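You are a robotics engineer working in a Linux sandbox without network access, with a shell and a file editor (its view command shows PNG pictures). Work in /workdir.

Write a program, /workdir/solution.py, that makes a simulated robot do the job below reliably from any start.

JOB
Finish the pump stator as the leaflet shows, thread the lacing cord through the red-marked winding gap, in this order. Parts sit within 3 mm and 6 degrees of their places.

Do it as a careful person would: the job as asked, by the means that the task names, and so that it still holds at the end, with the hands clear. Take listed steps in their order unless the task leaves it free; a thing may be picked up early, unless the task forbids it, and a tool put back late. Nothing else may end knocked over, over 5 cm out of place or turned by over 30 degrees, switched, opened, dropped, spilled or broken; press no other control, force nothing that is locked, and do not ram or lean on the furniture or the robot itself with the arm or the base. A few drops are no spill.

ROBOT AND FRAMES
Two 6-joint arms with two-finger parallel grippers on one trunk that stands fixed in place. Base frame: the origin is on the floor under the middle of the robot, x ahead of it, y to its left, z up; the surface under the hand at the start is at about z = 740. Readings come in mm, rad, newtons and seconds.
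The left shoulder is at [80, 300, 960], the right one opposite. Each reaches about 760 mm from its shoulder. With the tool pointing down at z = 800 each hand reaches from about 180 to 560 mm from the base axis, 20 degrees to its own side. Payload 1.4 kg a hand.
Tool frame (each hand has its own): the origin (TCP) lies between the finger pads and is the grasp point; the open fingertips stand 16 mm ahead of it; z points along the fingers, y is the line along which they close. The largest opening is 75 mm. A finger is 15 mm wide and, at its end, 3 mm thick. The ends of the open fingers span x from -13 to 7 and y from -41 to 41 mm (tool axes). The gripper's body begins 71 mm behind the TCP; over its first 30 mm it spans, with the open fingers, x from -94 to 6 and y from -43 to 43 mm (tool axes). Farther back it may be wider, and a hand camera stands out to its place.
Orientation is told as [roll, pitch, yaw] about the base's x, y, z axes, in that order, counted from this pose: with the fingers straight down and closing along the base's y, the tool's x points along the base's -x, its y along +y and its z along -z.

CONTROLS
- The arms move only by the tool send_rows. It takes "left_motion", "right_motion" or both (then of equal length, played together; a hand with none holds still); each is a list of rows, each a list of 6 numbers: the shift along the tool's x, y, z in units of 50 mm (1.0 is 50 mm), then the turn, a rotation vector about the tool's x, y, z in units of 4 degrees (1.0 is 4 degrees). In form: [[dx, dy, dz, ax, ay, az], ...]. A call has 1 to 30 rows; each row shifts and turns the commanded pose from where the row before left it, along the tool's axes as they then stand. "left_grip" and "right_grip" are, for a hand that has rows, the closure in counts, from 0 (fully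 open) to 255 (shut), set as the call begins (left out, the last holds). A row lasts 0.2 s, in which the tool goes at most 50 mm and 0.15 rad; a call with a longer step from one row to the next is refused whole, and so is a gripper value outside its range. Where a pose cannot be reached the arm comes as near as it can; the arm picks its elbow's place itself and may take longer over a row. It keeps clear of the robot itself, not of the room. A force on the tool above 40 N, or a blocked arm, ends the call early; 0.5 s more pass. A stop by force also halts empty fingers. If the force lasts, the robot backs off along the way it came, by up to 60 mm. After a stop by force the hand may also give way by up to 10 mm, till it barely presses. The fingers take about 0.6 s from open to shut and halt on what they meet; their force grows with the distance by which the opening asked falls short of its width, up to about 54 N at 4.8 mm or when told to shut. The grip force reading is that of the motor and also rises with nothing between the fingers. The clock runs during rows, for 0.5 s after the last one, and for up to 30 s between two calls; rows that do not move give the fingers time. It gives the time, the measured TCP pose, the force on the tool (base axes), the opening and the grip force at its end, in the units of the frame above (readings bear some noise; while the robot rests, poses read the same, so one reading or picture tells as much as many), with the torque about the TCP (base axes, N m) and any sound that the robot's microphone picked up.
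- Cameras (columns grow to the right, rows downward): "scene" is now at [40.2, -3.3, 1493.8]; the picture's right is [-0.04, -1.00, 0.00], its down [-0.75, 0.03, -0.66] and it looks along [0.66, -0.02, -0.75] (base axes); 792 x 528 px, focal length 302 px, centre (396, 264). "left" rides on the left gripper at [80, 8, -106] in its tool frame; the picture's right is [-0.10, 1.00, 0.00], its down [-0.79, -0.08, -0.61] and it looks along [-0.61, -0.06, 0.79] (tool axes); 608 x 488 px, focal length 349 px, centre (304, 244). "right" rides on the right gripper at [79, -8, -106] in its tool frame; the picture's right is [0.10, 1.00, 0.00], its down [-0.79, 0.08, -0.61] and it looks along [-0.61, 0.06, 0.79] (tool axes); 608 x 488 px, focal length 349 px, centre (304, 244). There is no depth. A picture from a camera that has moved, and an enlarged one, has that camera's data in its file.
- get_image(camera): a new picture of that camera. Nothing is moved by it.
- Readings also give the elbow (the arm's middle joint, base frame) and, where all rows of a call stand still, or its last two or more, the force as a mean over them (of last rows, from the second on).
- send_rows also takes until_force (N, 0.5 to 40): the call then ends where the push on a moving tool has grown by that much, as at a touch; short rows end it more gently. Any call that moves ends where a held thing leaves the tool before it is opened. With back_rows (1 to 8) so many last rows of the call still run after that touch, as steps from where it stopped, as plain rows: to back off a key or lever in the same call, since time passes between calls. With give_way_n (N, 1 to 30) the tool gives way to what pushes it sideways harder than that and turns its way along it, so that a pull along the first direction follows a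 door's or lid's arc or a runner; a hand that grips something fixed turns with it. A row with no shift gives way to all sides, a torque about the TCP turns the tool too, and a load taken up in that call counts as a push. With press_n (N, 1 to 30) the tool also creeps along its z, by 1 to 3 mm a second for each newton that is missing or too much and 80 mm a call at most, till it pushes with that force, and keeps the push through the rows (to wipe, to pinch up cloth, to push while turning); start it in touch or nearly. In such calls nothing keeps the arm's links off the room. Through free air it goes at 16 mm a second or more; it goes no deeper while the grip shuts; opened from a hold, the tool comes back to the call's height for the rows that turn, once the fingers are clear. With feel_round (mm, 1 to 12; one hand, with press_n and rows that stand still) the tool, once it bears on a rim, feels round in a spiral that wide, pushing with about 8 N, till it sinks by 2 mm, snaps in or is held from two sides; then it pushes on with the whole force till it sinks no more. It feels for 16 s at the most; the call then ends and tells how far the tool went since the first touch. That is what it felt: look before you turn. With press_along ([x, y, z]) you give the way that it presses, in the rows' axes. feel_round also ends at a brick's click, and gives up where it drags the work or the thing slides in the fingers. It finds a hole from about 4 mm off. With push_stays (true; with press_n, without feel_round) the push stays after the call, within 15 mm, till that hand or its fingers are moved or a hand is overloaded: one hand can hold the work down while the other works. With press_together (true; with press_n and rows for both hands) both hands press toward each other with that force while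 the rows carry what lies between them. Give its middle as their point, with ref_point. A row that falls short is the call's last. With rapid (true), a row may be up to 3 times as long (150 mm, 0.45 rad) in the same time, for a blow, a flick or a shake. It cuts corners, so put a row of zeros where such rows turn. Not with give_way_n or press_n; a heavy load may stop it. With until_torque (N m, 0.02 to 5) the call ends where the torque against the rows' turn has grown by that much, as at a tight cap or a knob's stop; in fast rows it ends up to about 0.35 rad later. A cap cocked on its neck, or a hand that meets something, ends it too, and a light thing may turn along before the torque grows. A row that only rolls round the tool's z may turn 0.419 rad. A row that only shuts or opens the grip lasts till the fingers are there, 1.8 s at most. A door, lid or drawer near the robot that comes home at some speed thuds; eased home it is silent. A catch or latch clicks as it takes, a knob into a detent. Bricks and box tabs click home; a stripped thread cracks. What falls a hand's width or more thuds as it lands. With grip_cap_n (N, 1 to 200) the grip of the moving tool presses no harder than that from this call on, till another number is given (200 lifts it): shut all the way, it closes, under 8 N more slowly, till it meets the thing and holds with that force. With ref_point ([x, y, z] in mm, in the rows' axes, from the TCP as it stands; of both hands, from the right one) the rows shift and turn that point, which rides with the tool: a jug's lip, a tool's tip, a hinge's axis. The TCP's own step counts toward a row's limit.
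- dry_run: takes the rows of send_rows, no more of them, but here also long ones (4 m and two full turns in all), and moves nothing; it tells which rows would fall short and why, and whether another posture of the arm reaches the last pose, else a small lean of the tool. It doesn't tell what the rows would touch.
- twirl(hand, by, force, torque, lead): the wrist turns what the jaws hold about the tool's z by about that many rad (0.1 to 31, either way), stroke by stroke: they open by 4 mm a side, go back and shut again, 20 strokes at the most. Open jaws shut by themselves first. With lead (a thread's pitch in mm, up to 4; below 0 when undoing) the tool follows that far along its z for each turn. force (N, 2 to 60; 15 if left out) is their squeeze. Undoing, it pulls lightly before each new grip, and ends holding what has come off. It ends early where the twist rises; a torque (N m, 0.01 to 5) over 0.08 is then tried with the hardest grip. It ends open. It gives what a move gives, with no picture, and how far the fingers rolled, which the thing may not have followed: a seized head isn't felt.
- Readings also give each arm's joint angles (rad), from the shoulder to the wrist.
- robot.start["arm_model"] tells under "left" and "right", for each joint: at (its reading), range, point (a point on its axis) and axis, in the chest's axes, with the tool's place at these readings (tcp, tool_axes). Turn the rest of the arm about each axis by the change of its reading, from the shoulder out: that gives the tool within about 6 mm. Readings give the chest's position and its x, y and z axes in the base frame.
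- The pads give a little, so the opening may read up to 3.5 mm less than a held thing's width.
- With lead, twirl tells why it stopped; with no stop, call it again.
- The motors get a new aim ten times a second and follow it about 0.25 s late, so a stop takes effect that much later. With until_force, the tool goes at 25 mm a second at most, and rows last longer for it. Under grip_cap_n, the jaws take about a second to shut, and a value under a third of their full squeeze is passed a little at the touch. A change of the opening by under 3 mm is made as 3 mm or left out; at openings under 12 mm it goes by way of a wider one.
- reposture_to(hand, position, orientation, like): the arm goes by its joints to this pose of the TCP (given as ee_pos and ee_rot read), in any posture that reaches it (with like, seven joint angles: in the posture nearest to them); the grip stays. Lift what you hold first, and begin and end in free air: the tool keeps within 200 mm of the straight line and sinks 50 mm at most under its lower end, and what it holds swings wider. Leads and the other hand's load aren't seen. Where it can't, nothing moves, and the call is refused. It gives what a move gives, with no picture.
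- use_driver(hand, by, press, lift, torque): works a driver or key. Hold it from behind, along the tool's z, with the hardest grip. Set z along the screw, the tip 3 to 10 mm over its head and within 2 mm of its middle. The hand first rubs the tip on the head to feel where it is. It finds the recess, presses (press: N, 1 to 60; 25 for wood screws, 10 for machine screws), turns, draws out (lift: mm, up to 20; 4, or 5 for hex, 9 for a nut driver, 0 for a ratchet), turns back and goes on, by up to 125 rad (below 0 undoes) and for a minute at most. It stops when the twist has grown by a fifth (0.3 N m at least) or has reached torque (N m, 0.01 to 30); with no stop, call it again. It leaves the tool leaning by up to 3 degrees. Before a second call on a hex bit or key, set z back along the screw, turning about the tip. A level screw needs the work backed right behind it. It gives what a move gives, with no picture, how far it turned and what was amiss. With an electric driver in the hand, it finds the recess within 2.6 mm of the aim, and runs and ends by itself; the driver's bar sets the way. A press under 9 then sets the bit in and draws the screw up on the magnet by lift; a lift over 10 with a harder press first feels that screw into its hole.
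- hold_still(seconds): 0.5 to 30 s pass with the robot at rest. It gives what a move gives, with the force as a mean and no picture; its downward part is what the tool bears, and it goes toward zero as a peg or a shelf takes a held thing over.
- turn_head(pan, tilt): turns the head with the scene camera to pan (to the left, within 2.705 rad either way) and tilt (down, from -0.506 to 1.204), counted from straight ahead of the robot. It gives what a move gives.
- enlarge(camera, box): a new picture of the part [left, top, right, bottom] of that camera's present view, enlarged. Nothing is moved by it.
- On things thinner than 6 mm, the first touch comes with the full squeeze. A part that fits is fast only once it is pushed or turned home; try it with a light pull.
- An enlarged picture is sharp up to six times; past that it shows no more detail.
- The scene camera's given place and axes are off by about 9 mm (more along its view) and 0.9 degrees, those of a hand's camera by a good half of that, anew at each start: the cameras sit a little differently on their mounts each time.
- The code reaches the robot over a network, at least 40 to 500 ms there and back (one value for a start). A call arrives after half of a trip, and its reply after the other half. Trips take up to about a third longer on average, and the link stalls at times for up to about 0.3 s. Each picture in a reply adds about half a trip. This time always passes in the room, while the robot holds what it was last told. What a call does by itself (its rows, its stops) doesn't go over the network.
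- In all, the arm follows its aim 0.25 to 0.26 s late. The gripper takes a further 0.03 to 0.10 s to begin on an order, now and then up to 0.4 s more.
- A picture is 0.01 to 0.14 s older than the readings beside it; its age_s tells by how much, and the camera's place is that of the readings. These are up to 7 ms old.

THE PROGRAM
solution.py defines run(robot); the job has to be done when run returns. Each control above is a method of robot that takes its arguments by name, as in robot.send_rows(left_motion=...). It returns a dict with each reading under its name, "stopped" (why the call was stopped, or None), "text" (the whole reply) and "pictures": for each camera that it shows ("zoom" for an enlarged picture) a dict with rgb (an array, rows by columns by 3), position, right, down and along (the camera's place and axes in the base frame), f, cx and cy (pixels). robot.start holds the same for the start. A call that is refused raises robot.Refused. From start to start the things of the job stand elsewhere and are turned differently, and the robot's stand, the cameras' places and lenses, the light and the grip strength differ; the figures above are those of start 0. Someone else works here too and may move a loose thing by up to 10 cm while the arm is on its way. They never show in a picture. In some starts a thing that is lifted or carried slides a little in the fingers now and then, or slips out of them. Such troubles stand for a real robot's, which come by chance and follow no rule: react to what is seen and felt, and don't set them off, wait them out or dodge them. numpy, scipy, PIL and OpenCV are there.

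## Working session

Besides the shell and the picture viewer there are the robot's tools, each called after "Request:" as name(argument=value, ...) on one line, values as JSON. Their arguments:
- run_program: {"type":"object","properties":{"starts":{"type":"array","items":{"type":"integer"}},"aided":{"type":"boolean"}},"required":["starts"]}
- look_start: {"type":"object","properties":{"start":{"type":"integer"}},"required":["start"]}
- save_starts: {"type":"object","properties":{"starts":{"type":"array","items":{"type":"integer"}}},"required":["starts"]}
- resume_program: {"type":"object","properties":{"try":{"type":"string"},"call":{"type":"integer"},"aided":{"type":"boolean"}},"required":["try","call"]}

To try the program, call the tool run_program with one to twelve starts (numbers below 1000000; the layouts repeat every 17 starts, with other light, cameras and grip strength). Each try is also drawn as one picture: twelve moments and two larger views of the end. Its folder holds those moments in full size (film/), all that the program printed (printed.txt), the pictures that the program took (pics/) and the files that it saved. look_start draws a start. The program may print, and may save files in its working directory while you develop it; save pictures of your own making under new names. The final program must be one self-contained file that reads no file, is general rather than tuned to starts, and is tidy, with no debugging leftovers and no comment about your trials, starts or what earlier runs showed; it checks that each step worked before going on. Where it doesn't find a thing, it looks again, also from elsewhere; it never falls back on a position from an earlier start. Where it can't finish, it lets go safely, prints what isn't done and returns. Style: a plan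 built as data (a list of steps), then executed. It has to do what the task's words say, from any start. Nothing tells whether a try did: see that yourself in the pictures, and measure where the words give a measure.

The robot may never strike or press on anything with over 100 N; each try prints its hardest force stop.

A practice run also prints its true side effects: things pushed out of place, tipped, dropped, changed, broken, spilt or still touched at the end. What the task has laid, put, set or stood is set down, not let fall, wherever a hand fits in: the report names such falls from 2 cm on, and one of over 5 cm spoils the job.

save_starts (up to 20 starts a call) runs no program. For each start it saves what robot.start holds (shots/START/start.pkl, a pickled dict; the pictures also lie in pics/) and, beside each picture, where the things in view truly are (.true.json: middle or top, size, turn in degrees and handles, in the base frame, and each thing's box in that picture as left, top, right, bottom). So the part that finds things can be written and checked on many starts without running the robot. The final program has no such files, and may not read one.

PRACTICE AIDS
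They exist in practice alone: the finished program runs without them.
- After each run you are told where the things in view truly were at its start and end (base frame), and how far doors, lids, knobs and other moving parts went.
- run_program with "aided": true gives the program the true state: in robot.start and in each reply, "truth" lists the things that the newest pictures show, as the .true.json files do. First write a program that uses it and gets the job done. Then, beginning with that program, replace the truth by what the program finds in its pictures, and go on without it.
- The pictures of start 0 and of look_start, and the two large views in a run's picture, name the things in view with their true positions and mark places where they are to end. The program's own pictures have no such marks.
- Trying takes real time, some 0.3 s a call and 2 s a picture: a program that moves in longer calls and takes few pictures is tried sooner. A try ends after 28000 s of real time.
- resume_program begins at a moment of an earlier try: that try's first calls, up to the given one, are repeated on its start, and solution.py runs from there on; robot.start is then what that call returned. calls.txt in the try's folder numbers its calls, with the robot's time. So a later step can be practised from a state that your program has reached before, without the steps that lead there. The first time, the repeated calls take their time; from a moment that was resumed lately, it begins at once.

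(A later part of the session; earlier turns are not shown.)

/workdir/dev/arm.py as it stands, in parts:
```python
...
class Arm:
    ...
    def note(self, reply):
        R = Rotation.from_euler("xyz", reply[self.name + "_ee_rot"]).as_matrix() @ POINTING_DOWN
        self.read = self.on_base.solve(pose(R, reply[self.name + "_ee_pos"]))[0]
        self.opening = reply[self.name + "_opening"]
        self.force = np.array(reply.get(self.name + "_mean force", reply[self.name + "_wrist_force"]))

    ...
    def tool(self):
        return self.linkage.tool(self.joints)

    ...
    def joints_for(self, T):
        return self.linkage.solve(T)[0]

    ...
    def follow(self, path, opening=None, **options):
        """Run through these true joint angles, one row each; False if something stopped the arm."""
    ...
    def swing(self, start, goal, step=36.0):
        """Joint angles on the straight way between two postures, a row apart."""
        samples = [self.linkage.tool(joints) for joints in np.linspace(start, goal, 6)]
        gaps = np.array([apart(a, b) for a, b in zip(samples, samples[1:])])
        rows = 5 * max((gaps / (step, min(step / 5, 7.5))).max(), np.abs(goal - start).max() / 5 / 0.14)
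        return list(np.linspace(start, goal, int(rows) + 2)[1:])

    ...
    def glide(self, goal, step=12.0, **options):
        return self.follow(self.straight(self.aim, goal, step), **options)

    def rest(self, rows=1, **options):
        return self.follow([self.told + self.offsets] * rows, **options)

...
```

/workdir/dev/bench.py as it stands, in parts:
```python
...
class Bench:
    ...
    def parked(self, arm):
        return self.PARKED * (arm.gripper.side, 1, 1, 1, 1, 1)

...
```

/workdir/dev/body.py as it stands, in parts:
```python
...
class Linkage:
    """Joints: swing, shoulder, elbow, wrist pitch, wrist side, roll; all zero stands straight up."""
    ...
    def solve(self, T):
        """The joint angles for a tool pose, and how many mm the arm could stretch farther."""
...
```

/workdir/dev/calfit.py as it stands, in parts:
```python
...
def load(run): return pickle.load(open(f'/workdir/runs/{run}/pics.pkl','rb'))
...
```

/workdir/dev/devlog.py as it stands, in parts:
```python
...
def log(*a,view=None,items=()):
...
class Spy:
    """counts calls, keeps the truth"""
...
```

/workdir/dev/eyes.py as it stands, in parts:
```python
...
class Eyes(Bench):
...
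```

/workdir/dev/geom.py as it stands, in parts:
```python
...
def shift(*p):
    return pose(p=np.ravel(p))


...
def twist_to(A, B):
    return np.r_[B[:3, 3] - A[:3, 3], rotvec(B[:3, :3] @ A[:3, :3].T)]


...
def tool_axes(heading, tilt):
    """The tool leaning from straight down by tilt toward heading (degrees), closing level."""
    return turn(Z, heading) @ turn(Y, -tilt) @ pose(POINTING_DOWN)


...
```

View /tmp/s.png

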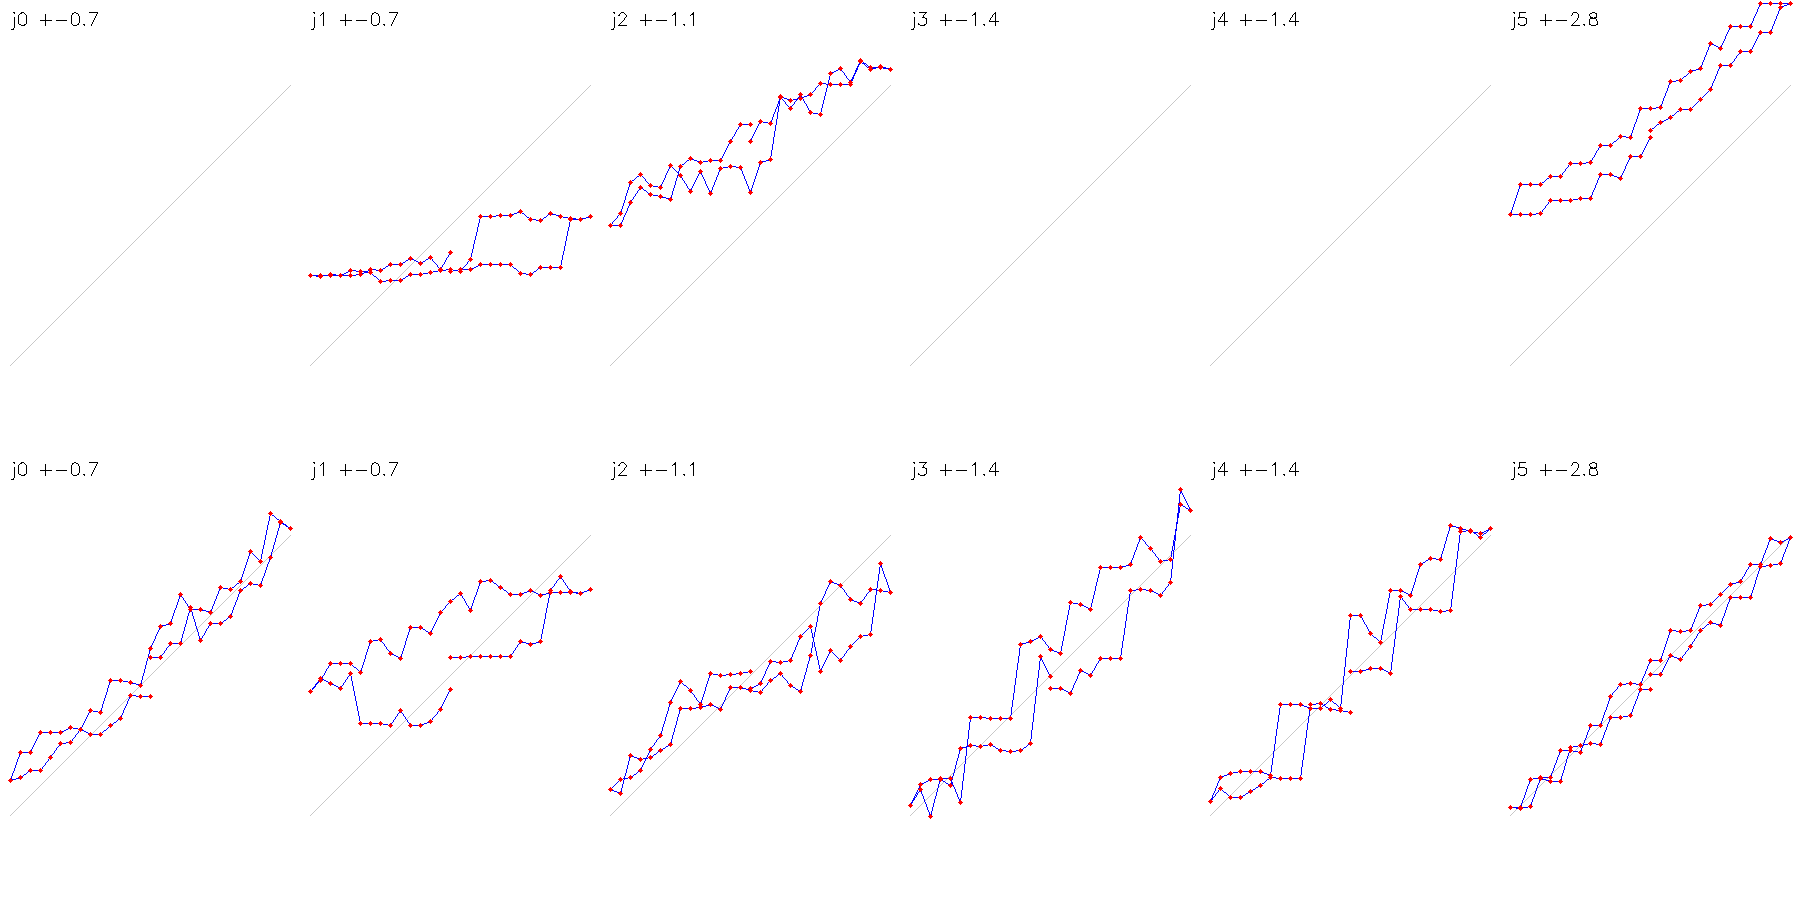

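```bash
cd /workdir; cat > /tmp/p.py <<'E'
import pickle,numpy as np,cv2
from arm import *
np.set_printoptions(precision=2,suppress=True,linewidth=200)
L=Linkage(shift(80,300,960)); T=shift(590,30,960)@tool_axes(-34,55); q0=L.solve(T)[0]; print(np.degrees(q0))
o=pickle.load(open(f'/workdir/runs/010_start19/steps.pkl','rb'))
for j in (0,4):
    for c,q,f,J in o[j][:32]:
        print(j,round(c,2),q,J[[0,1,3,4,5,6]],(L.tool(q0+np.radians(q))[:3,3]-T[:3,3]),f)
E
dev/py /tmp/p.py
```

```text
[-26.44  31.75  69.84  23.64   6.19   4.35]
0 0.0 [ 0.09  0.14 -0.76  0.85 -0.1  -0.23] [25.32 36.1  76.09 13.29 83.02 -4.81] [0.83 0.7  1.72] [ 0.57 -0.55  0.41]
0 0.05 [ 0.09  0.14 -0.76  0.85 -0.1  -0.23] [25.32 36.1  76.09 13.29 83.02 -4.81] [0.83 0.7  1.72] [0.7 0.3 0.4]
0 0.1 [ 0.16  0.1  -0.73  0.85 -0.06 -0.13] [25.21 36.1  75.97 13.29 83.02 -4.81] [1.02 1.38 1.81] [ 0.6 -0.4  0.9]
0 0.15 [ 0.16  0.1  -0.73  0.85 -0.06 -0.13] [25.21 36.1  75.97 13.29 83.02 -4.81] [1.02 1.38 1.81] [ 0.6 -0.3  0.4]
0 0.2 [ 0.34  0.14 -0.7   0.8   0.09 -0.05] [25.1  36.21 75.97 13.29 82.91 -4.93] [1.72 2.62 1.42] [ 0.7 -1.   0.8]
0 0.25 [ 0.17  0.06 -0.24  0.28 -0.09 -0.17] [25.21 36.1  76.38 12.89 83.02 -4.81] [0.94 1.62 0.31] [ 1.1 -0.3  0.5]
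0 0.3 [ 0.26  0.1  -0.22  0.35 -0.03 -0.1 ] [25.1  36.1  76.49 12.78 82.91 -4.81] [ 1.04  2.4  -0.38] [ 0.6 -0.2  0.4]
0 0.35 [ 0.26  0.09 -0.24  0.37 -0.03 -0.1 ] [25.1  36.1  76.49 12.78 83.02 -4.81] [ 1.04  2.39 -0.28] [ 1.9 -0.6 -0.5]
0 0.4 [ 0.29  0.1  -0.26  0.38 -0.04 -0.15] [25.1  36.1  76.49 12.78 82.91 -4.81] [ 1.25  2.68 -0.28] [ 1.6 -1.3  0.8]
0 0.45 [ 0.42  0.17 -0.36  0.44  0.18 -0.07] [24.98 36.1  76.49 12.78 82.91 -4.81] [ 1.76  3.23 -0.27] [ 1.4 -0.5 -0.9]
0 0.5 [ 0.46  0.01 -0.07  0.23  0.07 -0.12] [24.92 36.21 76.38 13.01 82.79 -4.93] [ 1.62  4.04 -0.3 ] [ 0.1  1.  -1.5]
0 0.55 [ 0.45  0.02 -0.09  0.24  0.06 -0.13] [24.92 36.1  76.49 13.01 82.79 -4.93] [ 1.62  3.94 -0.3 ] [-0.2 -0.6 -0.4]
0 0.6 [ 0.59  0.06 -0.11  0.23  0.17 -0.05] [24.81 36.1  76.49 13.01 82.68 -4.98] [ 2.22  4.89 -0.49] [-1.7  0.  -0.7]
0 0.65 [ 0.76  0.15 -0.3   0.41  0.4   0.13] [24.58 36.21 76.38 13.01 82.62 -5.1 ] [ 2.95  5.92 -0.47] [-1.5  0.1 -0.6]
0 0.7 [ 0.73  0.03  0.13 -0.33 -0.01 -0.04] [24.58 36.1  76.78 12.32 83.02 -4.93] [ 3.88  6.35 -0.19] [ 0.1  0.2 -0.9]
0 0.65 [ 0.77  0.04  0.32 -0.36  0.12  0.  ] [24.69 36.1  77.01 12.32 83.02 -4.93] [ 3.25  6.66 -1.68] [ 2.3 -1.   0.1]
0 0.6 [ 0.81  0.1   0.34 -0.13  0.19  0.03] [24.58 36.21 76.89 12.61 82.91 -4.98] [ 2.65  7.16 -2.96] [-6.5  3.  -2.3]
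0 0.55 [ 0.57  0.09 -0.11  0.3  -0.03 -0.05] [24.81 36.1  76.6  12.78 82.91 -4.93] [ 2.23  5.3  -0.98] [-0.4  0.9 -0.6]
0 0.5 [ 0.62  0.1  -0.12  0.32  0.13 -0.02] [24.81 36.1  76.6  12.78 82.91 -4.93] [ 2.22  5.39 -0.98] [-0.8  2.1 -0.5]
0 0.45 [ 0.47  0.07 -0.22  0.26  0.   -0.06] [24.92 36.21 76.38 12.89 83.02 -4.93] [2.24 4.12 0.11] [-1.1  0.9 -0.4]
0 0.4 [ 0.43  0.06 -0.2   0.24 -0.03 -0.08] [24.98 36.1  76.38 12.89 83.02 -4.93] [2.04 3.84 0.11] [1.  0.2 0.6]
0 0.35 [ 0.44  0.05 -0.18  0.24 -0.02 -0.08] [24.92 36.1  76.38 12.89 83.02 -4.93] [2.03 3.93 0.11] [-0.1  0.6 -0.8]
0 0.3 [ 0.31  0.04 -0.35  0.4  -0.15 -0.08] [25.1  36.1  76.38 12.89 83.08 -4.93] [1.76 3.06 0.9 ] [-0.1  0.9 -0.6]
0 0.25 [ 0.33  0.07 -0.28  0.31 -0.13 -0.08] [24.98 36.1  76.38 12.89 83.02 -4.93] [1.85 3.16 0.41] [0.3 0.5 0.1]
0 0.2 [ 0.33  0.07 -0.3   0.33 -0.13 -0.08] [24.98 36.1  76.38 12.89 83.02 -4.93] [1.85 3.16 0.51] [0.5 0.1 0.2]
0 0.15 [ 0.4   0.05 -0.37  0.46  0.25  0.2 ] [24.98 36.1  76.38 12.89 82.68 -5.1 ] [1.66 3.03 0.9 ] [ 5.2 -2.9  0.8]
0 0.1 [ 0.26  0.09 -0.25  0.29  0.23  0.18] [25.1  36.1  76.38 12.89 82.79 -5.1 ] [1.04 1.79 0.11] [-1.   0.5  0.7]
0 0.05 [ 0.24  0.01 -0.13  0.12  0.06  0.12] [25.1  36.1  76.38 12.89 82.79 -5.1 ] [1.22 2.   0.5 ] [ 3.3 -2.1  1.1]
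0 0.0 [ 0.13  0.13 -0.38  0.36 -0.04  0.07] [25.21 36.1  76.38 12.89 82.91 -5.1 ] [1.06 1.12 0.43] [-1.1  0.9 -0.6]
0 -0.05 [-0.05  0.04 -0.12  0.18 -0.09  0.03] [25.5  36.1  76.49 12.78 83.02 -4.98] [-0.18 -0.19 -0.09] [ 2.2 -0.7  0.2]
0 -0.1 [-0.04  0.05 -0.14  0.19 -0.08  0.04] [25.38 36.1  76.49 12.78 83.02 -4.98] [-0.07 -0.1  -0.09] [ 1.6 -0.8 -0.4]
0 -0.15 [-0.03  0.05 -0.01  0.18 -0.06 -0.  ] [25.38 36.1  76.72 12.78 83.02 -4.98] [-0.49  0.12 -0.98] [ 1.6 -0.3  0. ]
4 0.0 [ 0.02  0.03  0.15 -0.01  0.03  0.05] [25.38 36.1  76.78 12.72 82.91 -4.98] [-0.42  0.41 -1.39] [-1.57  0.38 -0.46]
4 0.1 [ 0.02  0.03  0.15 -0.01  0.03  0.05] [25.38 36.1  76.78 12.72 82.91 -4.98] [-0.42  0.41 -1.39] [-1.4  0.5 -0.6]
4 0.2 [0.   0.04 0.02 0.06 0.07 0.07] [25.38 36.1  76.72 12.72 82.91 -4.98] [-0.3   0.01 -0.69] [-1.6  1.  -0.4]
4 0.3 [0.   0.04 0.02 0.06 0.07 0.07] [25.38 36.1  76.72 12.72 82.91 -4.98] [-0.3   0.01 -0.69] [-1.   0.7 -1.1]
4 0.4 [-0.06  0.    0.03  0.08  0.02  0.03] [25.5  36.1  76.72 12.72 82.91 -4.98] [-0.6  -0.37 -0.5 ] [-0.9  0.3  0.3]
4 0.5 [-0.01  0.04 -0.06  0.08  0.78  0.12] [25.38 35.98 76.72 12.61 82.22 -4.98] [-1.21 -1.99 -0.11] [ 4.6 -1.7  0.4]
4 0.6 [-0.05  0.05  0.01  0.11  0.65  0.05] [25.38 36.1  76.78 12.61 82.28 -4.98] [-1.51 -1.87 -0.8 ] [ 0.8 -0.3 -0.4]
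4 0.7 [-0.05  0.05  0.01  0.11  0.65  0.05] [25.38 36.1  76.78 12.61 82.28 -4.98] [-1.51 -1.87 -0.8 ] [-0.3 -0.5  0.2]
4 0.8 [-0.05  0.05  0.01  0.11  0.65  0.05] [25.38 36.1  76.78 12.61 82.28 -4.98] [-1.51 -1.87 -0.8 ] [ 0.   0.1 -0.1]
4 0.9 [ 0.01  0.11 -0.02  0.2   0.64  0.09] [25.38 36.1  76.89 12.61 82.28 -4.98] [-1.31 -1.19 -1.38] [-5.6  2.4 -1.9]
4 1.0 [-0.06  0.04  0.21 -0.09  0.64  0.04] [25.5  36.1  76.89 12.49 82.28 -4.98] [-1.75 -1.85 -1.59] [ 0.5 -0.1 -0.2]
4 1.1 [0.12 0.12 0.07 0.05 1.43 0.08] [25.32 36.1  76.78 12.61 81.47 -4.98] [-1.94 -2.31 -1.59] [-3.7  1.2 -1.9]
4 1.2 [0.13 0.11 0.05 0.09 1.44 0.09] [25.32 36.1  76.78 12.61 81.47 -4.98] [-1.94 -2.22 -1.4 ] [-0.9  0.7 -0.7]
4 1.3 [0.05 0.1  0.04 0.1  1.38 0.04] [25.32 36.1  76.78 12.61 81.47 -4.98] [-2.23 -2.79 -1.3 ] [-2.1  0.4 -0.9]
4 1.4 [ 0.07  0.03  0.2  -0.11  1.47  0.04] [25.32 36.1  76.78 12.61 81.47 -4.98] [-2.26 -2.78 -1.21] [-1.9  0.4  0.3]
4 1.3 [ 0.02  0.05  0.1  -0.14  1.42  0.07] [25.38 36.1  76.72 12.61 81.47 -4.98] [-1.95 -3.28 -0.51] [-1.2  0.9 -0.6]
4 1.2 [ 0.05  0.04  0.06 -0.09  1.44  0.08] [25.38 36.1  76.72 12.61 81.47 -4.98] [-1.84 -3.1  -0.32] [-0.7  0.1 -0.2]
4 1.1 [ 0.09  0.08 -0.03 -0.04  1.47  0.1 ] [25.32 36.1  76.72 12.61 81.47 -4.98] [-1.53 -2.92 -0.21] [-2.1  0.5 -0.4]
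4 1.0 [ 0.12  0.13 -0.29  0.18  1.49  0.12] [25.32 36.1  76.49 12.61 81.47 -4.98] [-1.09 -2.86  0.6 ] [-1.   0.7  0. ]
4 0.9 [ 0.1  -0.01  0.12 -0.14  1.15 -0.12] [25.32 35.98 76.72 12.49 81.88 -4.81] [-1.34 -2.01 -0.22] [ 1.4 -0.1  0.6]
4 0.8 [ 0.17  0.01 -0.12  0.08  1.16 -0.12] [25.32 36.1  76.6  12.72 81.88 -4.81] [-0.81 -1.56  0.68] [ 3.5 -2.1  0.2]
4 0.7 [ 0.11  0.02 -0.06  0.01  1.1  -0.12] [25.32 36.1  76.6  12.61 81.88 -4.81] [-1.02 -1.93  0.38] [ 0.6 -0.1 -0.4]
4 0.6 [ 0.18  0.07 -0.16  0.4   0.79  0.13] [25.21 36.1  76.49 12.89 82.1  -5.1 ] [-0.78 -0.06 -0.5 ] [-3.5  1.5 -1.5]
4 0.5 [ 0.06  0.1  -0.28  0.49  0.85  0.12] [25.32 36.1  76.6  12.89 82.22 -5.1 ] [-1.27 -1.33 -0.2 ] [-1.6 -0.3 -1.2]
4 0.4 [ 0.06  0.1  -0.28  0.49  0.85  0.12] [25.32 36.1  76.6  12.89 82.22 -5.1 ] [-1.27 -1.33 -0.2 ] [-1.4  0.3 -0.7]
4 0.3 [-0.09 -0.07  0.28 -0.36  0.32 -0.08] [25.5  35.98 77.01 12.2  82.62 -4.93] [-0.95 -1.64 -0.22] [ 7.7 -2.4  0.2]
4 0.2 [ 0.09 -0.03  0.41 -0.17  0.41 -0.04] [25.32 36.1  77.01 12.49 82.51 -4.98] [-1.17  0.22 -2.1 ] [-0.1  0.  -1.1]
4 0.1 [ 0.18  0.09 -0.29  0.25  0.6   0.06] [25.32 36.1  76.49 12.72 82.51 -4.98] [0.33 0.01 0.6 ] [-1.8  1.4 -1.4]
4 0.0 [ 0.18  0.09 -0.29  0.25  0.6   0.06] [25.32 36.1  76.49 12.72 82.51 -4.98] [0.33 0.01 0.6 ] [-1.8  0.8 -0.8]
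4 -0.1 [-0.04  0.02 -0.4   0.34 -0.33 -0.04] [25.38 36.1  76.2  13.01 83.31 -4.93] [0.77 0.27 1.6 ] [-2.4  1.6 -0.2]
4 -0.2 [ 0.08  0.05 -0.42  0.35 -0.24  0.03] [25.32 36.1  76.32 13.01 83.31 -4.98] [1.27 1.03 1.51] [ 2.4 -1.  -0.4]
4 -0.3 [ 0.04  0.1  -0.13  0.23 -0.34  0.  ] [25.32 36.1  76.72 12.72 83.31 -4.98] [ 0.53  1.27 -0.77] [ 0.8 -0.1  1.1]
```

```bash
cd /workdir; cat > dev/e7.py <<'E'
import devlog,pickle
from eyes import *
def run(robot):
    robot=devlog.Spy(robot); b=Eyes(robot); arm=b.arms[0]
    arm.follow(arm.swing(arm.told,b.parked(arm)),9)
    T=shift(590,30,1060)@tool_axes(-34,55)
    arm.follow(arm.swing(arm.told,arm.joints_for(T)),9)
    def say(tag): log(tag,twist_to(arm.aim,arm.tool),np.degrees(arm.read-arm.told).round(2).tolist(),arm.force,arm.tool[:3,3])
    for d in [(0,0,0),(0,0,-6),(0,1,0),(2,0,0),(0,-8,0)]:
        T=shift(d)@T; arm.glide(T,3); say('move '+str(d))
        for k in range(7):
            arm.note(robot.hold_still(seconds=0.5 if k<5 else 3)); say('  hold')
        for k in range(2):
            arm.rest(); say('  rest')
    arm.follow(arm.swing(arm.told,b.parked(arm)),0)
    T=shift(380,330,900)@tool_axes(0,45); arm.follow(arm.swing(arm.told,arm.joints_for(T)))
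    T=shift(380,330,775)@tool_axes(0,45); arm.glide(T)
    for k in range(22):
        T=shift(0,0,-2)@T; arm.glide(T); say('down')
    for k in range(8):
        T=shift(0,2,0)@T; arm.glide(T); say('side')
    for k in range(14):
        T=shift(0,0,2)@T; arm.glide(T); say('up')
    T=shift(380,330,790)@tool_axes(0,45); arm.glide(T)
    for f in (3,6):
        arm.glide(shift(0,0,-50)@T,2,until_force=f); say('until'); log(arm.reply['text'][:300])
        arm.rest(); say('rest')
        arm.glide(shift(0,0,10)@arm.aim); say('up 10')
        arm.glide(T); say('back')
E

```

```text
(no output)
```

Request:
run_program(starts=[0])

```text
start 0: the program ran to its end; ended at 158 s after 108 calls; force stops 29, the hardest at 64 N; side effects: none; picture: runs/011_start0/film.png
truly, at the start (base frame, mm): slot wedge middle [546.0, 365.0, 779.0], turned -90.0 degrees; slot wedge middle [546.0, 329.0, 779.0], turned -90.0 degrees; slot wedge middle [546.0, 293.0, 779.0], turned -90.0 degrees; slot wedge middle [546.0, 257.0, 779.0], turned -90.0 degrees; slot wedge middle [546.0, 221.0, 779.0], turned -90.0 degrees; slot wedge middle [546.0, 185.0, 779.0], turned -90.0 degrees; phase separator middle [525.0, -200.0, 766.0], turned -90.0 degrees; phase separator middle [525.0, -248.0, 766.0], turned -90.0 degrees; phase separator middle [525.0, -296.0, 766.0], turned -90.0 degrees; blue lead sleeve middle [525.0, -345.0, 782.0], turned -90.0 degrees; lacing cord middle [500.0, -54.0, 772.0]; red-marked winding gap top [554.0, 4.0, 843.0], turned -45.0 degrees; lacing bodkin middle [517.0, -105.0, 755.0], turned -91.0 degrees; yellow patch lead middle [500.0, 549.0, 743.0]; blue patch lead middle [600.0, 549.0, 743.0]; blue plug middle [626.0, 660.0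, 746.0], turned 0.0 degrees
truly, at the end (base frame, mm): slot wedge middle [546.0, 365.0, 779.0], turned -90.0 degrees; slot wedge middle [546.0, 329.0, 779.0], turned -90.0 degrees; slot wedge middle [546.0, 293.0, 779.0], turned -90.0 degrees; slot wedge middle [546.0, 257.0, 779.0], turned -90.0 degrees; slot wedge middle [546.0, 221.0, 779.0], turned -90.0 degrees; slot wedge middle [546.0, 185.0, 779.0], turned -90.0 degrees; phase separator middle [525.0, -200.0, 766.0], turned -90.0 degrees; phase separator middle [525.0, -248.0, 766.0], turned -90.0 degrees; phase separator middle [525.0, -296.0, 766.0], turned -90.0 degrees; blue lead sleeve middle [525.0, -345.0, 782.0], turned -90.0 degrees; lacing cord middle [500.0, -54.0, 772.0]; red-marked winding gap top [554.0, 4.0, 843.0], turned -45.0 degrees; yellow patch lead middle [500.0, 549.0, 743.0]; lacing bodkin middle [517.0, -105.0, 755.0], turned -91.0 degrees; blue patch lead middle [600.0, 549.0, 743.0]; yellow plug middle [526.0, 660.0, 746.0], turned 0.0 degrees
```

```bash
cd /workdir; cat runs/011_start0/log.txt | cut -c6-170
```

```text
 c0 t0 wall clock 1798939178.83 
 c3 t8 move (0, 0, 0) [-1.5  -0.6   1.7   0.16 -0.18  0.24] [-0.25, -0.36, 0.26, -0.0, -0.53, -0.11] [-2.32  0.86 -0.84] [ 588.5   29.4 1061.7] 
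 c4 t9   hold [-1.5  -0.6   1.7   0.16 -0.18  0.24] [-0.25, -0.36, 0.26, -0.0, -0.53, -0.11] [-0.77  0.34 -0.14] [ 588.5   29.4 1061.7] 
 c5 t10   hold [-1.5  -0.6   1.7   0.16 -0.18  0.24] [-0.25, -0.36, 0.26, -0.0, -0.53, -0.11] [-1.01  0.33 -0.23] [ 588.5   29.4 1061.7] 
 c6 t11   hold [-1.5  -0.6   1.7   0.16 -0.18  0.24] [-0.25, -0.36, 0.26, -0.0, -0.53, -0.11] [-0.85  0.3  -0.27] [ 588.5   29.4 1061.7] 
 c7 t12   hold [-1.5  -0.6   1.7   0.16 -0.18  0.24] [-0.25, -0.36, 0.26, -0.0, -0.53, -0.11] [-0.95  0.39 -0.49] [ 588.5   29.4 1061.7] 
 c8 t14   hold [-1.5  -0.6   1.7   0.16 -0.18  0.24] [-0.25, -0.36, 0.26, -0.0, -0.53, -0.11] [-1.08  0.39 -0.28] [ 588.5   29.4 1061.7] 
 c9 t17   hold [-1.5  -0.6   1.7   0.16 -0.18  0.24] [-0.25, -0.36, 0.26, -0.0, -0.53, -0.11] [-0.96  0.28 -0.09] [ 588.5   29.4 1061.7] 
 c10 t21   hold [-1.5  -0.6   1.7   0.16 -0.18  0.24] [-0.25, -0.36, 0.26, -0.0, -0.53, -0.11] [-0.78  0.33 -0.25] [ 588.5   29.4 1061.7] 
 c11 t22   rest [-1.5  -0.6   1.7   0.16 -0.18  0.24] [-0.25, -0.36, 0.26, -0.0, -0.53, -0.11] [-0.63  0.49 -0.08] [ 588.5   29.4 1061.7] 
 c12 t23   rest [-1.5  -0.6   1.7   0.16 -0.18  0.24] [-0.25, -0.36, 0.26, -0.0, -0.53, -0.11] [-0.91  0.31 -0.28] [ 588.5   29.4 1061.7] 
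 c13 t24 move (0, 0, -6) [-1.1  -1.6   1.5   0.13 -0.1   0.14] [-0.3, -0.03, -0.28, 0.27, -0.46, -0.13] [ 7.  -3.1  3.1] [ 588.9   28.4 1055.5] 
 c14 t25   hold [-0.7  -1.1   0.5   0.2  -0.    0.26] [-0.26, 0.06, -0.29, 0.29, -0.53, -0.16] [ 1.05 -0.79  0.73] [ 589.3   28.9 1054.5] 
 c15 t26   hold [-0.7  -1.1   0.5   0.2  -0.    0.26] [-0.26, 0.06, -0.29, 0.29, -0.53, -0.16] [ 1.01 -0.66  0.74] [ 589.3   28.9 1054.5] 
 c16 t28   hold [-0.7  -1.1   0.5   0.2  -0.    0.26] [-0.26, 0.06, -0.29, 0.29, -0.53, -0.16] [ 1.14 -0.6   0.96] [ 589.3   28.9 1054.5] 
 c17 t29   hold [-0.7  -1.1   0.4   0.2  -0.    0.26] [-0.26, 0.06, -0.25, 0.26, -0.53, -0.16] [ 1.03 -0.43  0.59] [ 589.3   28.9 1054.4] 
 c18 t30   hold [-0.7  -1.1   0.4   0.2  -0.    0.26] [-0.26, 0.06, -0.25, 0.26, -0.53, -0.16] [ 1.14 -0.68  0.92] [ 589.3   28.9 1054.4] 
 c19 t34   hold [-0.7  -1.1   0.4   0.2  -0.    0.26] [-0.26, 0.06, -0.25, 0.26, -0.53, -0.16] [ 1.1  -0.53  0.7 ] [ 589.3   28.9 1054.4] 
 c20 t37   hold [-0.7  -1.1   0.4   0.2  -0.    0.26] [-0.26, 0.06, -0.25, 0.26, -0.53, -0.16] [ 1.07 -0.47  0.63] [ 589.3   28.9 1054.4] 
 c21 t38   rest [-0.7  -1.1   0.4   0.2  -0.    0.26] [-0.26, 0.06, -0.25, 0.26, -0.53, -0.16] [ 1.34 -0.42  0.48] [ 589.3   28.9 1054.4] 
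 c22 t39   rest [-0.7  -1.1   0.4   0.2  -0.    0.26] [-0.26, 0.06, -0.25, 0.26, -0.53, -0.16] [ 0.78 -0.79  0.54] [ 589.3   28.9 1054.4] 
 c23 t40 move (0, 1, 0) [-0.6  -1.6  -1.1   0.26  0.09  0.37] [-0.34, 0.17, -0.16, 0.16, -0.69, -0.25] [ 0.7 -1.2  0.3] [ 589.4   29.4 1052.9] 
 c24 t41   hold [-0.4  -1.3  -1.1   0.26  0.09  0.37] [-0.3, 0.18, -0.19, 0.18, -0.66, -0.23] [-0.29 -0.18 -0.33] [ 589.6   29.7 1052.9] 
 c25 t42   hold [-0.4  -1.3  -1.1   0.26  0.09  0.37] [-0.3, 0.18, -0.19, 0.18, -0.66, -0.23] [ 0.37  0.08 -0.06] [ 589.6   29.7 1052.9] 
 c26 t43   hold [-0.4  -1.3  -1.1   0.26  0.09  0.37] [-0.3, 0.18, -0.19, 0.18, -0.66, -0.23] [ 0.13 -0.18  0.34] [ 589.6   29.7 1052.9] 
 c27 t45   hold [-0.4  -1.3  -1.1   0.26  0.09  0.37] [-0.3, 0.18, -0.19, 0.18, -0.66, -0.23] [ 0.12 -0.24  0.03] [ 589.6   29.7 1052.9] 
 c28 t46   hold [-0.4  -1.3  -1.1   0.26  0.09  0.37] [-0.3, 0.18, -0.19, 0.18, -0.66, -0.23] [ 0.25 -0.27 -0.11] [ 589.6   29.7 1052.9] 
 c29 t49   hold [-0.4  -1.3  -1.1   0.26  0.09  0.37] [-0.3, 0.18, -0.19, 0.18, -0.66, -0.23] [ 0.4  -0.23 -0.09] [ 589.6   29.7 1052.9] 
 c30 t53   hold [-0.4  -1.3  -1.1   0.26  0.09  0.37] [-0.3, 0.18, -0.19, 0.18, -0.66, -0.23] [ 0.26 -0.3   0.08] [ 589.6   29.7 1052.9] 
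 c31 t54   rest [-0.4  -1.3  -1.1   0.26  0.09  0.37] [-0.3, 0.18, -0.19, 0.18, -0.66, -0.23] [ 0.69 -0.09 -0.05] [ 589.6   29.7 1052.9] 
 c32 t55   rest [-0.4  -1.3  -1.1   0.26  0.09  0.37] [-0.3, 0.18, -0.19, 0.18, -0.66, -0.23] [ 0.38 -0.17 -0.16] [ 589.6   29.7 1052.9] 
 c33 t56 move (2, 0, 0) [-2.1  -1.2  -0.2   0.2  -0.    0.32] [-0.35, -0.4, 0.65, -0.19, -0.65, -0.24] [-2.  -0.2 -1.4] [ 589.9   29.8 1053.8] 
 c34 t57   hold [-1.2  -1.3   0.8   0.07 -0.19  0.2 ] [-0.28, -0.31, 0.42, -0.27, -0.48, -0.16] [-2.37  0.71 -1.22] [ 590.8   29.7 1054.8] 
 c35 t58   hold [-1.2  -1.3   0.8   0.07 -0.19  0.2 ] [-0.28, -0.31, 0.42, -0.27, -0.48, -0.16] [-1.91  0.83 -0.89] [ 590.8   29.7 1054.8] 
 c36 t59   hold [-1.2  -1.3   0.8   0.07 -0.19  0.2 ] [-0.28, -0.31, 0.42, -0.27, -0.48, -0.16] [-1.94  0.76 -0.95] [ 590.8   29.7 1054.8] 
 c37 t60   hold [-1.2  -1.3   0.8   0.07 -0.19  0.2 ] [-0.28, -0.31, 0.42, -0.27, -0.48, -0.16] [-1.78  0.94 -0.97] [ 590.8   29.7 1054.8] 
 c38 t62   hold [-1.2  -1.3   0.8   0.07 -0.19  0.2 ] [-0.28, -0.31, 0.42, -0.27, -0.48, -0.16] [-1.8   0.41 -0.96] [ 590.8   29.7 1054.8] 
 c39 t65   hold [-1.2  -1.3   0.8   0.07 -0.19  0.2 ] [-0.28, -0.31, 0.42, -0.27, -0.48, -0.16] [-1.95  0.64 -0.98] [ 590.8   29.7 1054.8] 
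 c40 t69   hold [-1.2  -1.3   0.8   0.07 -0.19  0.2 ] [-0.28, -0.31, 0.42, -0.27, -0.48, -0.16] [-2.13  0.81 -1.  ] [ 590.8   29.7 1054.8] 
 c41 t70   rest [-1.2  -1.3   0.8   0.07 -0.19  0.2 ] [-0.28, -0.31, 0.42, -0.27, -0.48, -0.16] [-1.95  0.46 -1.14] [ 590.8   29.7 1054.8] 
 c42 t71   rest [-1.2  -1.3   0.8   0.07 -0.19  0.2 ] [-0.28, -0.31, 0.42, -0.27, -0.48, -0.16] [-1.71  0.26 -1.05] [ 590.8   29.7 1054.8] 
 c43 t72 move (0, -8, 0) [ 0.    0.5   2.2   0.09 -0.27  0.01] [-0.0, -0.14, -0.15, 0.1, -0.13, 0.16] [-8.6  4.5 -3.3] [ 592.    23.5 1056.2] 
 c44 t73   hold [-0.5  -0.2   2.6   0.03 -0.37 -0.11] [-0.07, -0.3, 0.09, -0.1, -0.08, 0.17] [-2.06  1.34 -1.12] [ 591.5   22.8 1056.6] 
 c45 t74   hold [-0.5  -0.2   2.6   0.03 -0.37 -0.11] [-0.07, -0.3, 0.09, -0.1, -0.08, 0.17] [-1.99  1.36 -1.13] [ 591.5   22.8 1056.6] 
 c46 t76   hold [-0.5  -0.2   2.6   0.03 -0.37 -0.11] [-0.07, -0.3, 0.09, -0.1, -0.08, 0.17] [-1.99  1.34 -1.2 ] [ 591.5   22.8 1056.6] 
 c47 t77   hold [-0.5  -0.2   2.6   0.03 -0.37 -0.11] [-0.07, -0.3, 0.09, -0.1, -0.08, 0.17] [-1.77  1.44 -1.16] [ 591.5   22.8 1056.6] 
 c48 t78   hold [-0.5  -0.2   2.6   0.03 -0.37 -0.11] [-0.07, -0.3, 0.09, -0.1, -0.08, 0.17] [-2.28  1.11 -0.98] [ 591.5   22.8 1056.6] 
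 c49 t82   hold [-0.5  -0.2   2.6   0.03 -0.37 -0.11] [-0.07, -0.3, 0.09, -0.1, -0.08, 0.17] [-2.11  1.26 -1.14] [ 591.5   22.8 1056.6] 
 c50 t85   hold [-0.5  -0.2   2.6   0.03 -0.37 -0.11] [-0.07, -0.3, 0.09, -0.1, -0.08, 0.17] [-2.15  1.11 -1.07] [ 591.5   22.8 1056.6] 
 c51 t86   rest [-0.5  -0.2   2.6   0.03 -0.37 -0.11] [-0.07, -0.3, 0.09, -0.1, -0.08, 0.17] [-1.85  1.41 -1.19] [ 591.5   22.8 1056.6] 
 c52 t87   rest [-0.5  -0.2   2.6   0.03 -0.37 -0.11] [-0.07, -0.3, 0.09, -0.1, -0.08, 0.17] [-2.1   1.46 -1.05] [ 591.5   22.8 1056.6] 
 c56 t98 down [ 0.2  -1.    1.8   0.   -0.21  0.11] [-0.27, -0.52, 0.13, 0.15, -0.26, -0.3] [-2.   0.7  4.5] [380.2 329.  774.8] 
 c57 t99 down [-0.   -0.1   1.7   0.   -0.09  0.23] [-0.1, -0.55, 0.07, 0.37, -0.22, -0.24] [-0.1 -0.4  0.7] [380.  329.9 772.7] 
 c58 t100 down [ 0.7  -0.5   2.    0.   -0.21  0.23] [-0.21, -0.52, 0.01, 0.28, -0.29, -0.33] [-0.2 -0.6  2.2] [380.7 329.5 771. ] 
 c59 t100 down [ 0.7   0.    3.    0.   -0.21  0.23] [-0.09, -0.87, -0.01, 0.65, -0.21, -0.25] [-2.  -0.1  5. ] [380.7 330.  770. ] 
 c60 t101 down [ 0.6  -0.4   4.6   0.   -0.38  0.11] [-0.13, -1.36, 0.15, 0.82, -0.14, -0.21] [-5.6  0.8  9. ] [380.6 329.6 769.6] 
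 c61 t102 down [ 0.6   0.1   6.4   0.   -0.38  0.17] [-0.03, -1.98, 0.12, 1.47, -0.11, -0.18] [-5.9 -1.  12. ] [380.6 330.1 769.4] 
 c62 t103 down [ 0.5   0.2   8.    0.08 -0.49  0.25] [-0.07, -2.5, 0.25, 1.73, -0.24, -0.22] [-8.8 -0.3 17.1] [380.5 330.2 769. ] 
 c63 t104 down [ 0.2  -0.4   9.7   0.08 -1.01  0.2 ] [-0.15, -2.88, 0.77, 1.08, -0.21, -0.28] [-12.1  -1.   21. ] [380.2 329.6 768.7] 
 c64 t105 down [ 0.2  -0.2  11.5   0.08 -1.01  0.2 ] [-0.1, -3.51, 0.76, 1.71, -0.18, -0.24] [-13.6  -1.5  23.6] [380.2 329.8 768.5] 
 c65 t106 down [ 0.   -0.2  13.    0.08 -1.18  0.2 ] [-0.08, -3.97, 0.97, 1.8, -0.15, -0.24] [-15.7  -0.6  28.2] [380.  329.8 768. ] 
 c66 t107 down [ 0.   -0.1  14.6   0.08 -1.29  0.2 ] [-0.04, -4.47, 1.07, 2.08, -0.11, -0.23] [-16.9  -1.2  33. ] [380.  329.9 767.6] 
 c67 t108 STOPPED stopped in row 1 (left hand): the force on the tool passed its limit at 43 N (the readings are from after the stop); the commanded pose is now the 
 c67 t108 down [0. 0. 0. 0. 0. 0.] [0.0, 0.0, 0.0, 0.0, 0.0, 0.0] [-2.1 -0.4  3. ] [379.4 331.1 770.4] 
 c68 t109 STOPPED stopped in row 2 (left hand): the force on the tool passed its limit at 55 N (the readings are from after the stop); the commanded pose is now the 
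 c68 t109 down [0. 0. 0. 0. 0. 0.] [0.0, 0.0, 0.0, 0.0, 0.0, 0.0] [0.  0.  2.7] [379.  330.7 770.4] 
 c69 t110 STOPPED stopped in row 2 (left hand): the force on the tool passed its limit at 59 N (the readings are from after the stop); the commanded pose is now the 
 c69 t110 down [0. 0. 0. 0. 0. 0.] [0.0, 0.0, 0.0, 0.0, 0.0, 0.0] [ 1.6 -0.2  1.6] [379.1 332.  770.9] 
 c70 t111 STOPPED stopped in row 3 (left hand): the force on the tool passed its limit at 56 N (the readings are from after the stop); the commanded pose is now the 
 c70 t111 down [0. 0. 0. 0. 0. 0.] [0.0, 0.0, 0.0, 0.0, 0.0, 0.0] [-0.8  0.3  3.9] [378.6 330.8 770.6] 
 c71 t113 STOPPED stopped in row 3 (left hand): the force on the tool passed its limit at 56 N (the readings are from after the stop); the commanded pose is now the 
 c71 t113 down [0. 0. 0. 0. 0. 0.] [0.0, 0.0, 0.0, 0.0, 0.0, 0.0] [-2.7  0.1  4.9] [377.5 330.7 770.6] 
 c72 t114 STOPPED stopped in row 3 (left hand): the force on the tool passed its limit at 49 N (the readings are from after the stop); the commanded pose is now the 
 c72 t114 down [0. 0. 0. 0. 0. 0.] [0.0, 0.0, 0.0, 0.0, 0.0, 0.0] [-0.5 -0.8  4.3] [377.3 330.7 770.8] 
 c73 t115 STOPPED stopped in row 3 (left hand): the force on the tool passed its limit at 64 N (the readings are from after the stop); the commanded pose is now the 
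 c73 t115 down [0. 0. 0. 0. 0. 0.] [0.0, 0.0, 0.0, 0.0, 0.0, 0.0] [-2.  -0.6  0.3] [378.5 331.4 771.1] 
 c74 t116 STOPPED stopped in row 3 (left hand): the force on the tool passed its limit at 64 N (the readings are from after the stop); the commanded pose is now the 
 c74 t116 down [0. 0. 0. 0. 0. 0.] [0.0, 0.0, 0.0, 0.0, 0.0, 0.0] [-0.1  0.   1.5] [379.4 330.3 772.1] 
 c75 t118 STOPPED stopped in row 3 (left hand): the force on the tool passed its limit at 60 N (the readings are from after the stop); the commanded pose is now the 
 c75 t118 down [0. 0. 0. 0. 0. 0.] [0.0, 0.0, 0.0, 0.0, 0.0, 0.0] [-0.1  0.2  2.6] [378.1 330.3 771.2] 
 c76 t119 STOPPED stopped in row 3 (left hand): the force on the tool passed its limit at 60 N (the readings are from after the stop); the commanded pose is now the 
 c76 t119 down [0. 0. 0. 0. 0. 0.] [0.0, 0.0, 0.0, 0.0, 0.0, 0.0] [-1.3 -0.6  3.6] [377.2 330.7 771.1] 
 c77 t120 STOPPED stopped in row 3 (left hand): the force on the tool passed its limit at 54 N (the readings are from after the stop); the commanded pose is now the 
 c77 t120 down [0. 0. 0. 0. 0. 0.] [0.0, 0.0, 0.0, 0.0, 0.0, 0.0] [-1.   0.3  2.5] [377.3 330.3 771.3] 
 c78 t121 STOPPED stopped in row 3 (left hand): the force on the tool passed its limit at 49 N (the readings are from after the stop); the commanded pose is now the 
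 c78 t121 side [0. 0. 0. 0. 0. 0.] [0.0, 0.0, 0.0, 0.0, 0.0, 0.0] [-2.7  0.   3.7] [377.2 330.4 771.3] 
 c79 t122 STOPPED stopped in row 3 (left hand): the force on the tool passed its limit at 56 N (the readings are from after the stop); the commanded pose is now the 
 c79 t122 side [0. 0. 0. 0. 0. 0.] [0.0, 0.0, 0.0, 0.0, 0.0, 0.0] [-1.6 -0.2  3.4] [376.7 330.9 771.3] 
 c80 t124 STOPPED stopped in row 3 (left hand): the force on the tool passed its limit at 51 N (the readings are from after the stop); the commanded pose is now the 
 c80 t124 side [0. 0. 0. 0. 0. 0.] [0.0, 0.0, 0.0, 0.0, 0.0, 0.0] [-1.3 -0.1  3.4] [376.3 330.2 771.6] 
 c81 t125 STOPPED stopped in row 3 (left hand): the force on the tool passed its limit at 52 N (the readings are from after the stop); the commanded pose is now the 
 c81 t125 side [0. 0. 0. 0. 0. 0.] [0.0, 0.0, 0.0, 0.0, 0.0, 0.0] [-1.3  0.1  3.1] [375.8 330.6 771.6] 
 c82 t126 STOPPED stopped in row 3 (left hand): the force on the tool passed its limit at 53 N (the readings are from after the stop); the commanded pose is now the 
 c82 t126 side [0. 0. 0. 0. 0. 0.] [0.0, 0.0, 0.0, 0.0, 0.0, 0.0] [-0.2  0.   3.1] [376.5 330.9 772.2] 
 c83 t127 STOPPED stopped in row 3 (left hand): the force on the tool passed its limit at 49 N (the readings are from after the stop); the commanded pose is now the 
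 c83 t127 side [0. 0. 0. 0. 0. 0.] [0.0, 0.0, 0.0, 0.0, 0.0, 0.0] [-0.6  0.1  2.8] [376.7 331.2 772.1] 
 c84 t129 STOPPED stopped in row 3 (left hand): the force on the tool passed its limit at 59 N (the readings are from after the stop); the commanded pose is now the 
 c84 t129 side [0. 0. 0. 0. 0. 0.] [0.0, 0.0, 0.0, 0.0, 0.0, 0.0] [ 1.7 -0.1  0.1] [378.1 331.1 772.9] 
 c85 t130 STOPPED stopped in row 3 (left hand): the force on the tool passed its limit at 48 N (the readings are from after the stop); the commanded pose is now the 
 c85 t130 side [0. 0. 0. 0. 0. 0.] [0.0, 0.0, 0.0, 0.0, 0.0, 0.0] [-0.9  0.   2.1] [378.4 331.7 772.6] 
 c86 t131 STOPPED stopped in row 2 (left hand): the force on the tool passed its limit at 40 N (the readings are from after the stop); the commanded pose is now the 
 c86 t131 up [0. 0. 0. 0. 0. 0.] [0.0, 0.0, 0.0, 0.0, 0.0, 0.0] [-0.3  0.3 -0.5] [379.  332.5 772.1] 
 c87 t132 STOPPED stopped in row 4 (left hand): the force on the tool passed its limit at 56 N (the readings are from after the stop); the commanded pose is now the 
 c87 t132 up [0. 0. 0. 0. 0. 0.] [0.0, 0.0, 0.0, 0.0, 0.0, 0.0] [-1.4  0.1  3. ] [380.3 332.2 772.7] 
 c88 t134 STOPPED stopped in row 4 (left hand): the force on the tool passed its limit at 54 N (the readings are from after the stop); the commanded pose is now the 
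 c88 t134 up [0. 0. 0. 0. 0. 0.] [0.0, 0.0, 0.0, 0.0, 0.0, 0.0] [-2.  -0.3  2.5] [380.5 332.3 772.4] 
 c89 t135 STOPPED stopped in row 4 (left hand): the force on the tool passed its limit at 55 N (the readings are from after the stop); the commanded pose is now the 
 c89 t135 up [0. 0. 0. 0. 0. 0.] [0.0, 0.0, 0.0, 0.0, 0.0, 0.0] [-0.4  0.   2.6] [380.8 333.  772.7] 
 c90 t136 STOPPED stopped in row 3 (left hand): the force on the tool passed its limit at 51 N (the readings are from after the stop); the commanded pose is now the 
 c90 t136 up [0. 0. 0. 0. 0. 0.] [0.0, 0.0, 0.0, 0.0, 0.0, 0.0] [-1.1 -0.7  4.3] [381.6 332.9 772.8] 
 c91 t137 STOPPED stopped in row 3 (left hand): the force on the tool passed its limit at 54 N (the readings are from after the stop); the commanded pose is now the 
 c91 t137 up [0. 0. 0. 0. 0. 0.] [0.0, 0.0, 0.0, 0.0, 0.0, 0.0] [-1.9 -0.2  2.9] [382.1 332.6 772.5] 
 c92 t139 STOPPED stopped in row 3 (left hand): the force on the tool passed its limit at 57 N (the readings are from after the stop); the commanded pose is now the 
 c92 t139 up [0. 0. 0. 0. 0. 0.] [0.0, 0.0, 0.0, 0.0, 0.0, 0.0] [-1.5  0.   3. ] [383.7 332.6 772.4] 
 c93 t140 STOPPED stopped in row 3 (left hand): the force on the tool passed its limit at 49 N (the readings are from after the stop); the commanded pose is now the 
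 c93 t140 up [0. 0. 0. 0. 0. 0.] [0.0, 0.0, 0.0, 0.0, 0.0, 0.0] [-0.8 -0.1  3.6] [384.1 331.9 771.6] 
 c94 t142 STOPPED stopped in row 3 (left hand): the force on the tool passed its limit at 46 N (the readings are from after the stop); the commanded pose is now the 
 c94 t142 up [0. 0. 0. 0. 0. 0.] [0.0, 0.0, 0.0, 0.0, 0.0, 0.0] [-1.   0.9  3.6] [384.5 333.2 771.5] 
 c95 t143 STOPPED stopped in row 3 (left hand): the force on the tool passed its limit at 42 N (the readings are from after the stop); the commanded pose is now the 
 c95 t143 up [0. 0. 0. 0. 0. 0.] [0.0, 0.0, 0.0, 0.0, 0.0, 0.0] [-0.5  0.1  2.9] [385.3 332.8 771.8] 
 c96 t144 up [  5.2  -10.9   15.    -2.11  -3.42  -1.85] [-0.46, -2.86, 1.57, -1.83, 2.89, -1.0] [-17.2  -2.2  28.9] [385.2 335.1 768. ] 
 c97 t145 up [  5.3  -10.    13.2   -2.11  -3.42  -1.74] [-0.29, -2.22, 1.5, -2.4, 2.93, -0.97] [-14.8  -3.1  24.1] [385.3 336.  768.2] 
 c98 t146 up [ 5.3  -9.8  11.6  -2.   -3.13 -1.72] [-0.35, -1.85, 1.28, -2.27, 2.77, -0.89] [-11.4  -2.5  18.7] [385.3 336.2 768.6] 
 c99 t147 up [ 5.3  -9.7  10.1  -2.08 -2.79 -1.8 ] [-0.28, -1.54, 0.97, -1.91, 2.89, -0.8] [-9.1 -3.3 16.2] [385.3 336.3 769.1] 
 c101 t149 STOPPED stopped in row 3 (left hand): the force on the tool changed by as much as was asked; the commanded pose now lies on the row's line, as far along a
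 c101 t149 until [0. 0. 0. 0. 0. 0.] [0.0, 0.0, 0.0, 0.0, 0.0, 0.0] [ 0.4  0.8 -0.4] [379.3 331.9 783.8] 
 c101 t149 time: 149.3
ee_pos: [379.3, 331.9, 783.8]
ee_rot: [0.027, -0.777, -0.014]
wrist_force: [0.4, 0.8, -0.4]
torque: [-0.01, 0.03, 0.0]
opening: 0.0
grip_force: 0.0
joint angles: [-0.122, 0.237, 0.0, 2.726, -0.595, 1.501, -0.098]
elbow: [141.1, 310.0, 1217.0]
 
 c102 t150 rest [-0.1   0.6  -0.3  -0.04  0.12  0.02] [0.16, 0.06, -0.09, 0.16, 0.12, 0.08] [-0.61 -0.29  0.19] [379.2 332.5 783.5] 
 c103 t151 up 10 [-1.2   0.4  -1.7  -0.12  0.35 -0.01] [0.18, 0.29, 0.01, 0.06, 0.18, 0.08] [-0.3 -0.1 -2.3] [378.1 332.3 792.1] 
 c104 t152 back [0.1  0.8  1.4  0.16 0.31 0.28] [-0.04, -0.5, -0.36, 1.14, -0.36, -0.08] [-0.3 -1.1  2.2] [380.1 330.8 791.4] 
 c105 t155 STOPPED stopped in row 13 (left hand): the force on the tool changed by as much as was asked; the commanded pose now lies on the row's line, as far along 
 c105 t155 until [0. 0. 0. 0. 0. 0.] [0.0, 0.0, 0.0, 0.0, 0.0, 0.0] [ 2.  -0.5 -0.8] [380.7 331.3 770.7] 
 c105 t155 time: 155.2
ee_pos: [380.7, 331.3, 770.7]
ee_rot: [-0.005, -0.784, 0.007]
wrist_force: [2.0, -0.5, -0.8]
torque: [0.0, 0.06, 0.05]
opening: 0.0
grip_force: 0.1
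joint angles: [-0.134, 0.318, 0.0, 2.733, -0.688, 1.477, -0.091]
elbow: [162.1, 314.0, 1211.1]
 
 c106 t156 rest [-0.1  -0.1  -0.1  -0.04  0.06 -0.16] [0.06, -0.0, -0.04, 0.11, 0.17, 0.13] [ 1.15  0.02 -0.45] [380.6 331.2 770.6] 
 c107 t157 up 10 [-1.   -1.   -0.9  -0.    0.11 -0.23] [-0.13, 0.11, 0.18, -0.17, 0.06, 0.08] [ 0.9 -0.3 -1.9] [379.7 330.3 779.8] 
 c108 t158 back [-1.8  -0.7  -1.   -0.2   0.31 -0.09] [0.02, -0.03, 0.17, 0.19, 0.19, -0.04] [ 1.4  0.5 -2.2] [378.2 329.3 789. ] 
```

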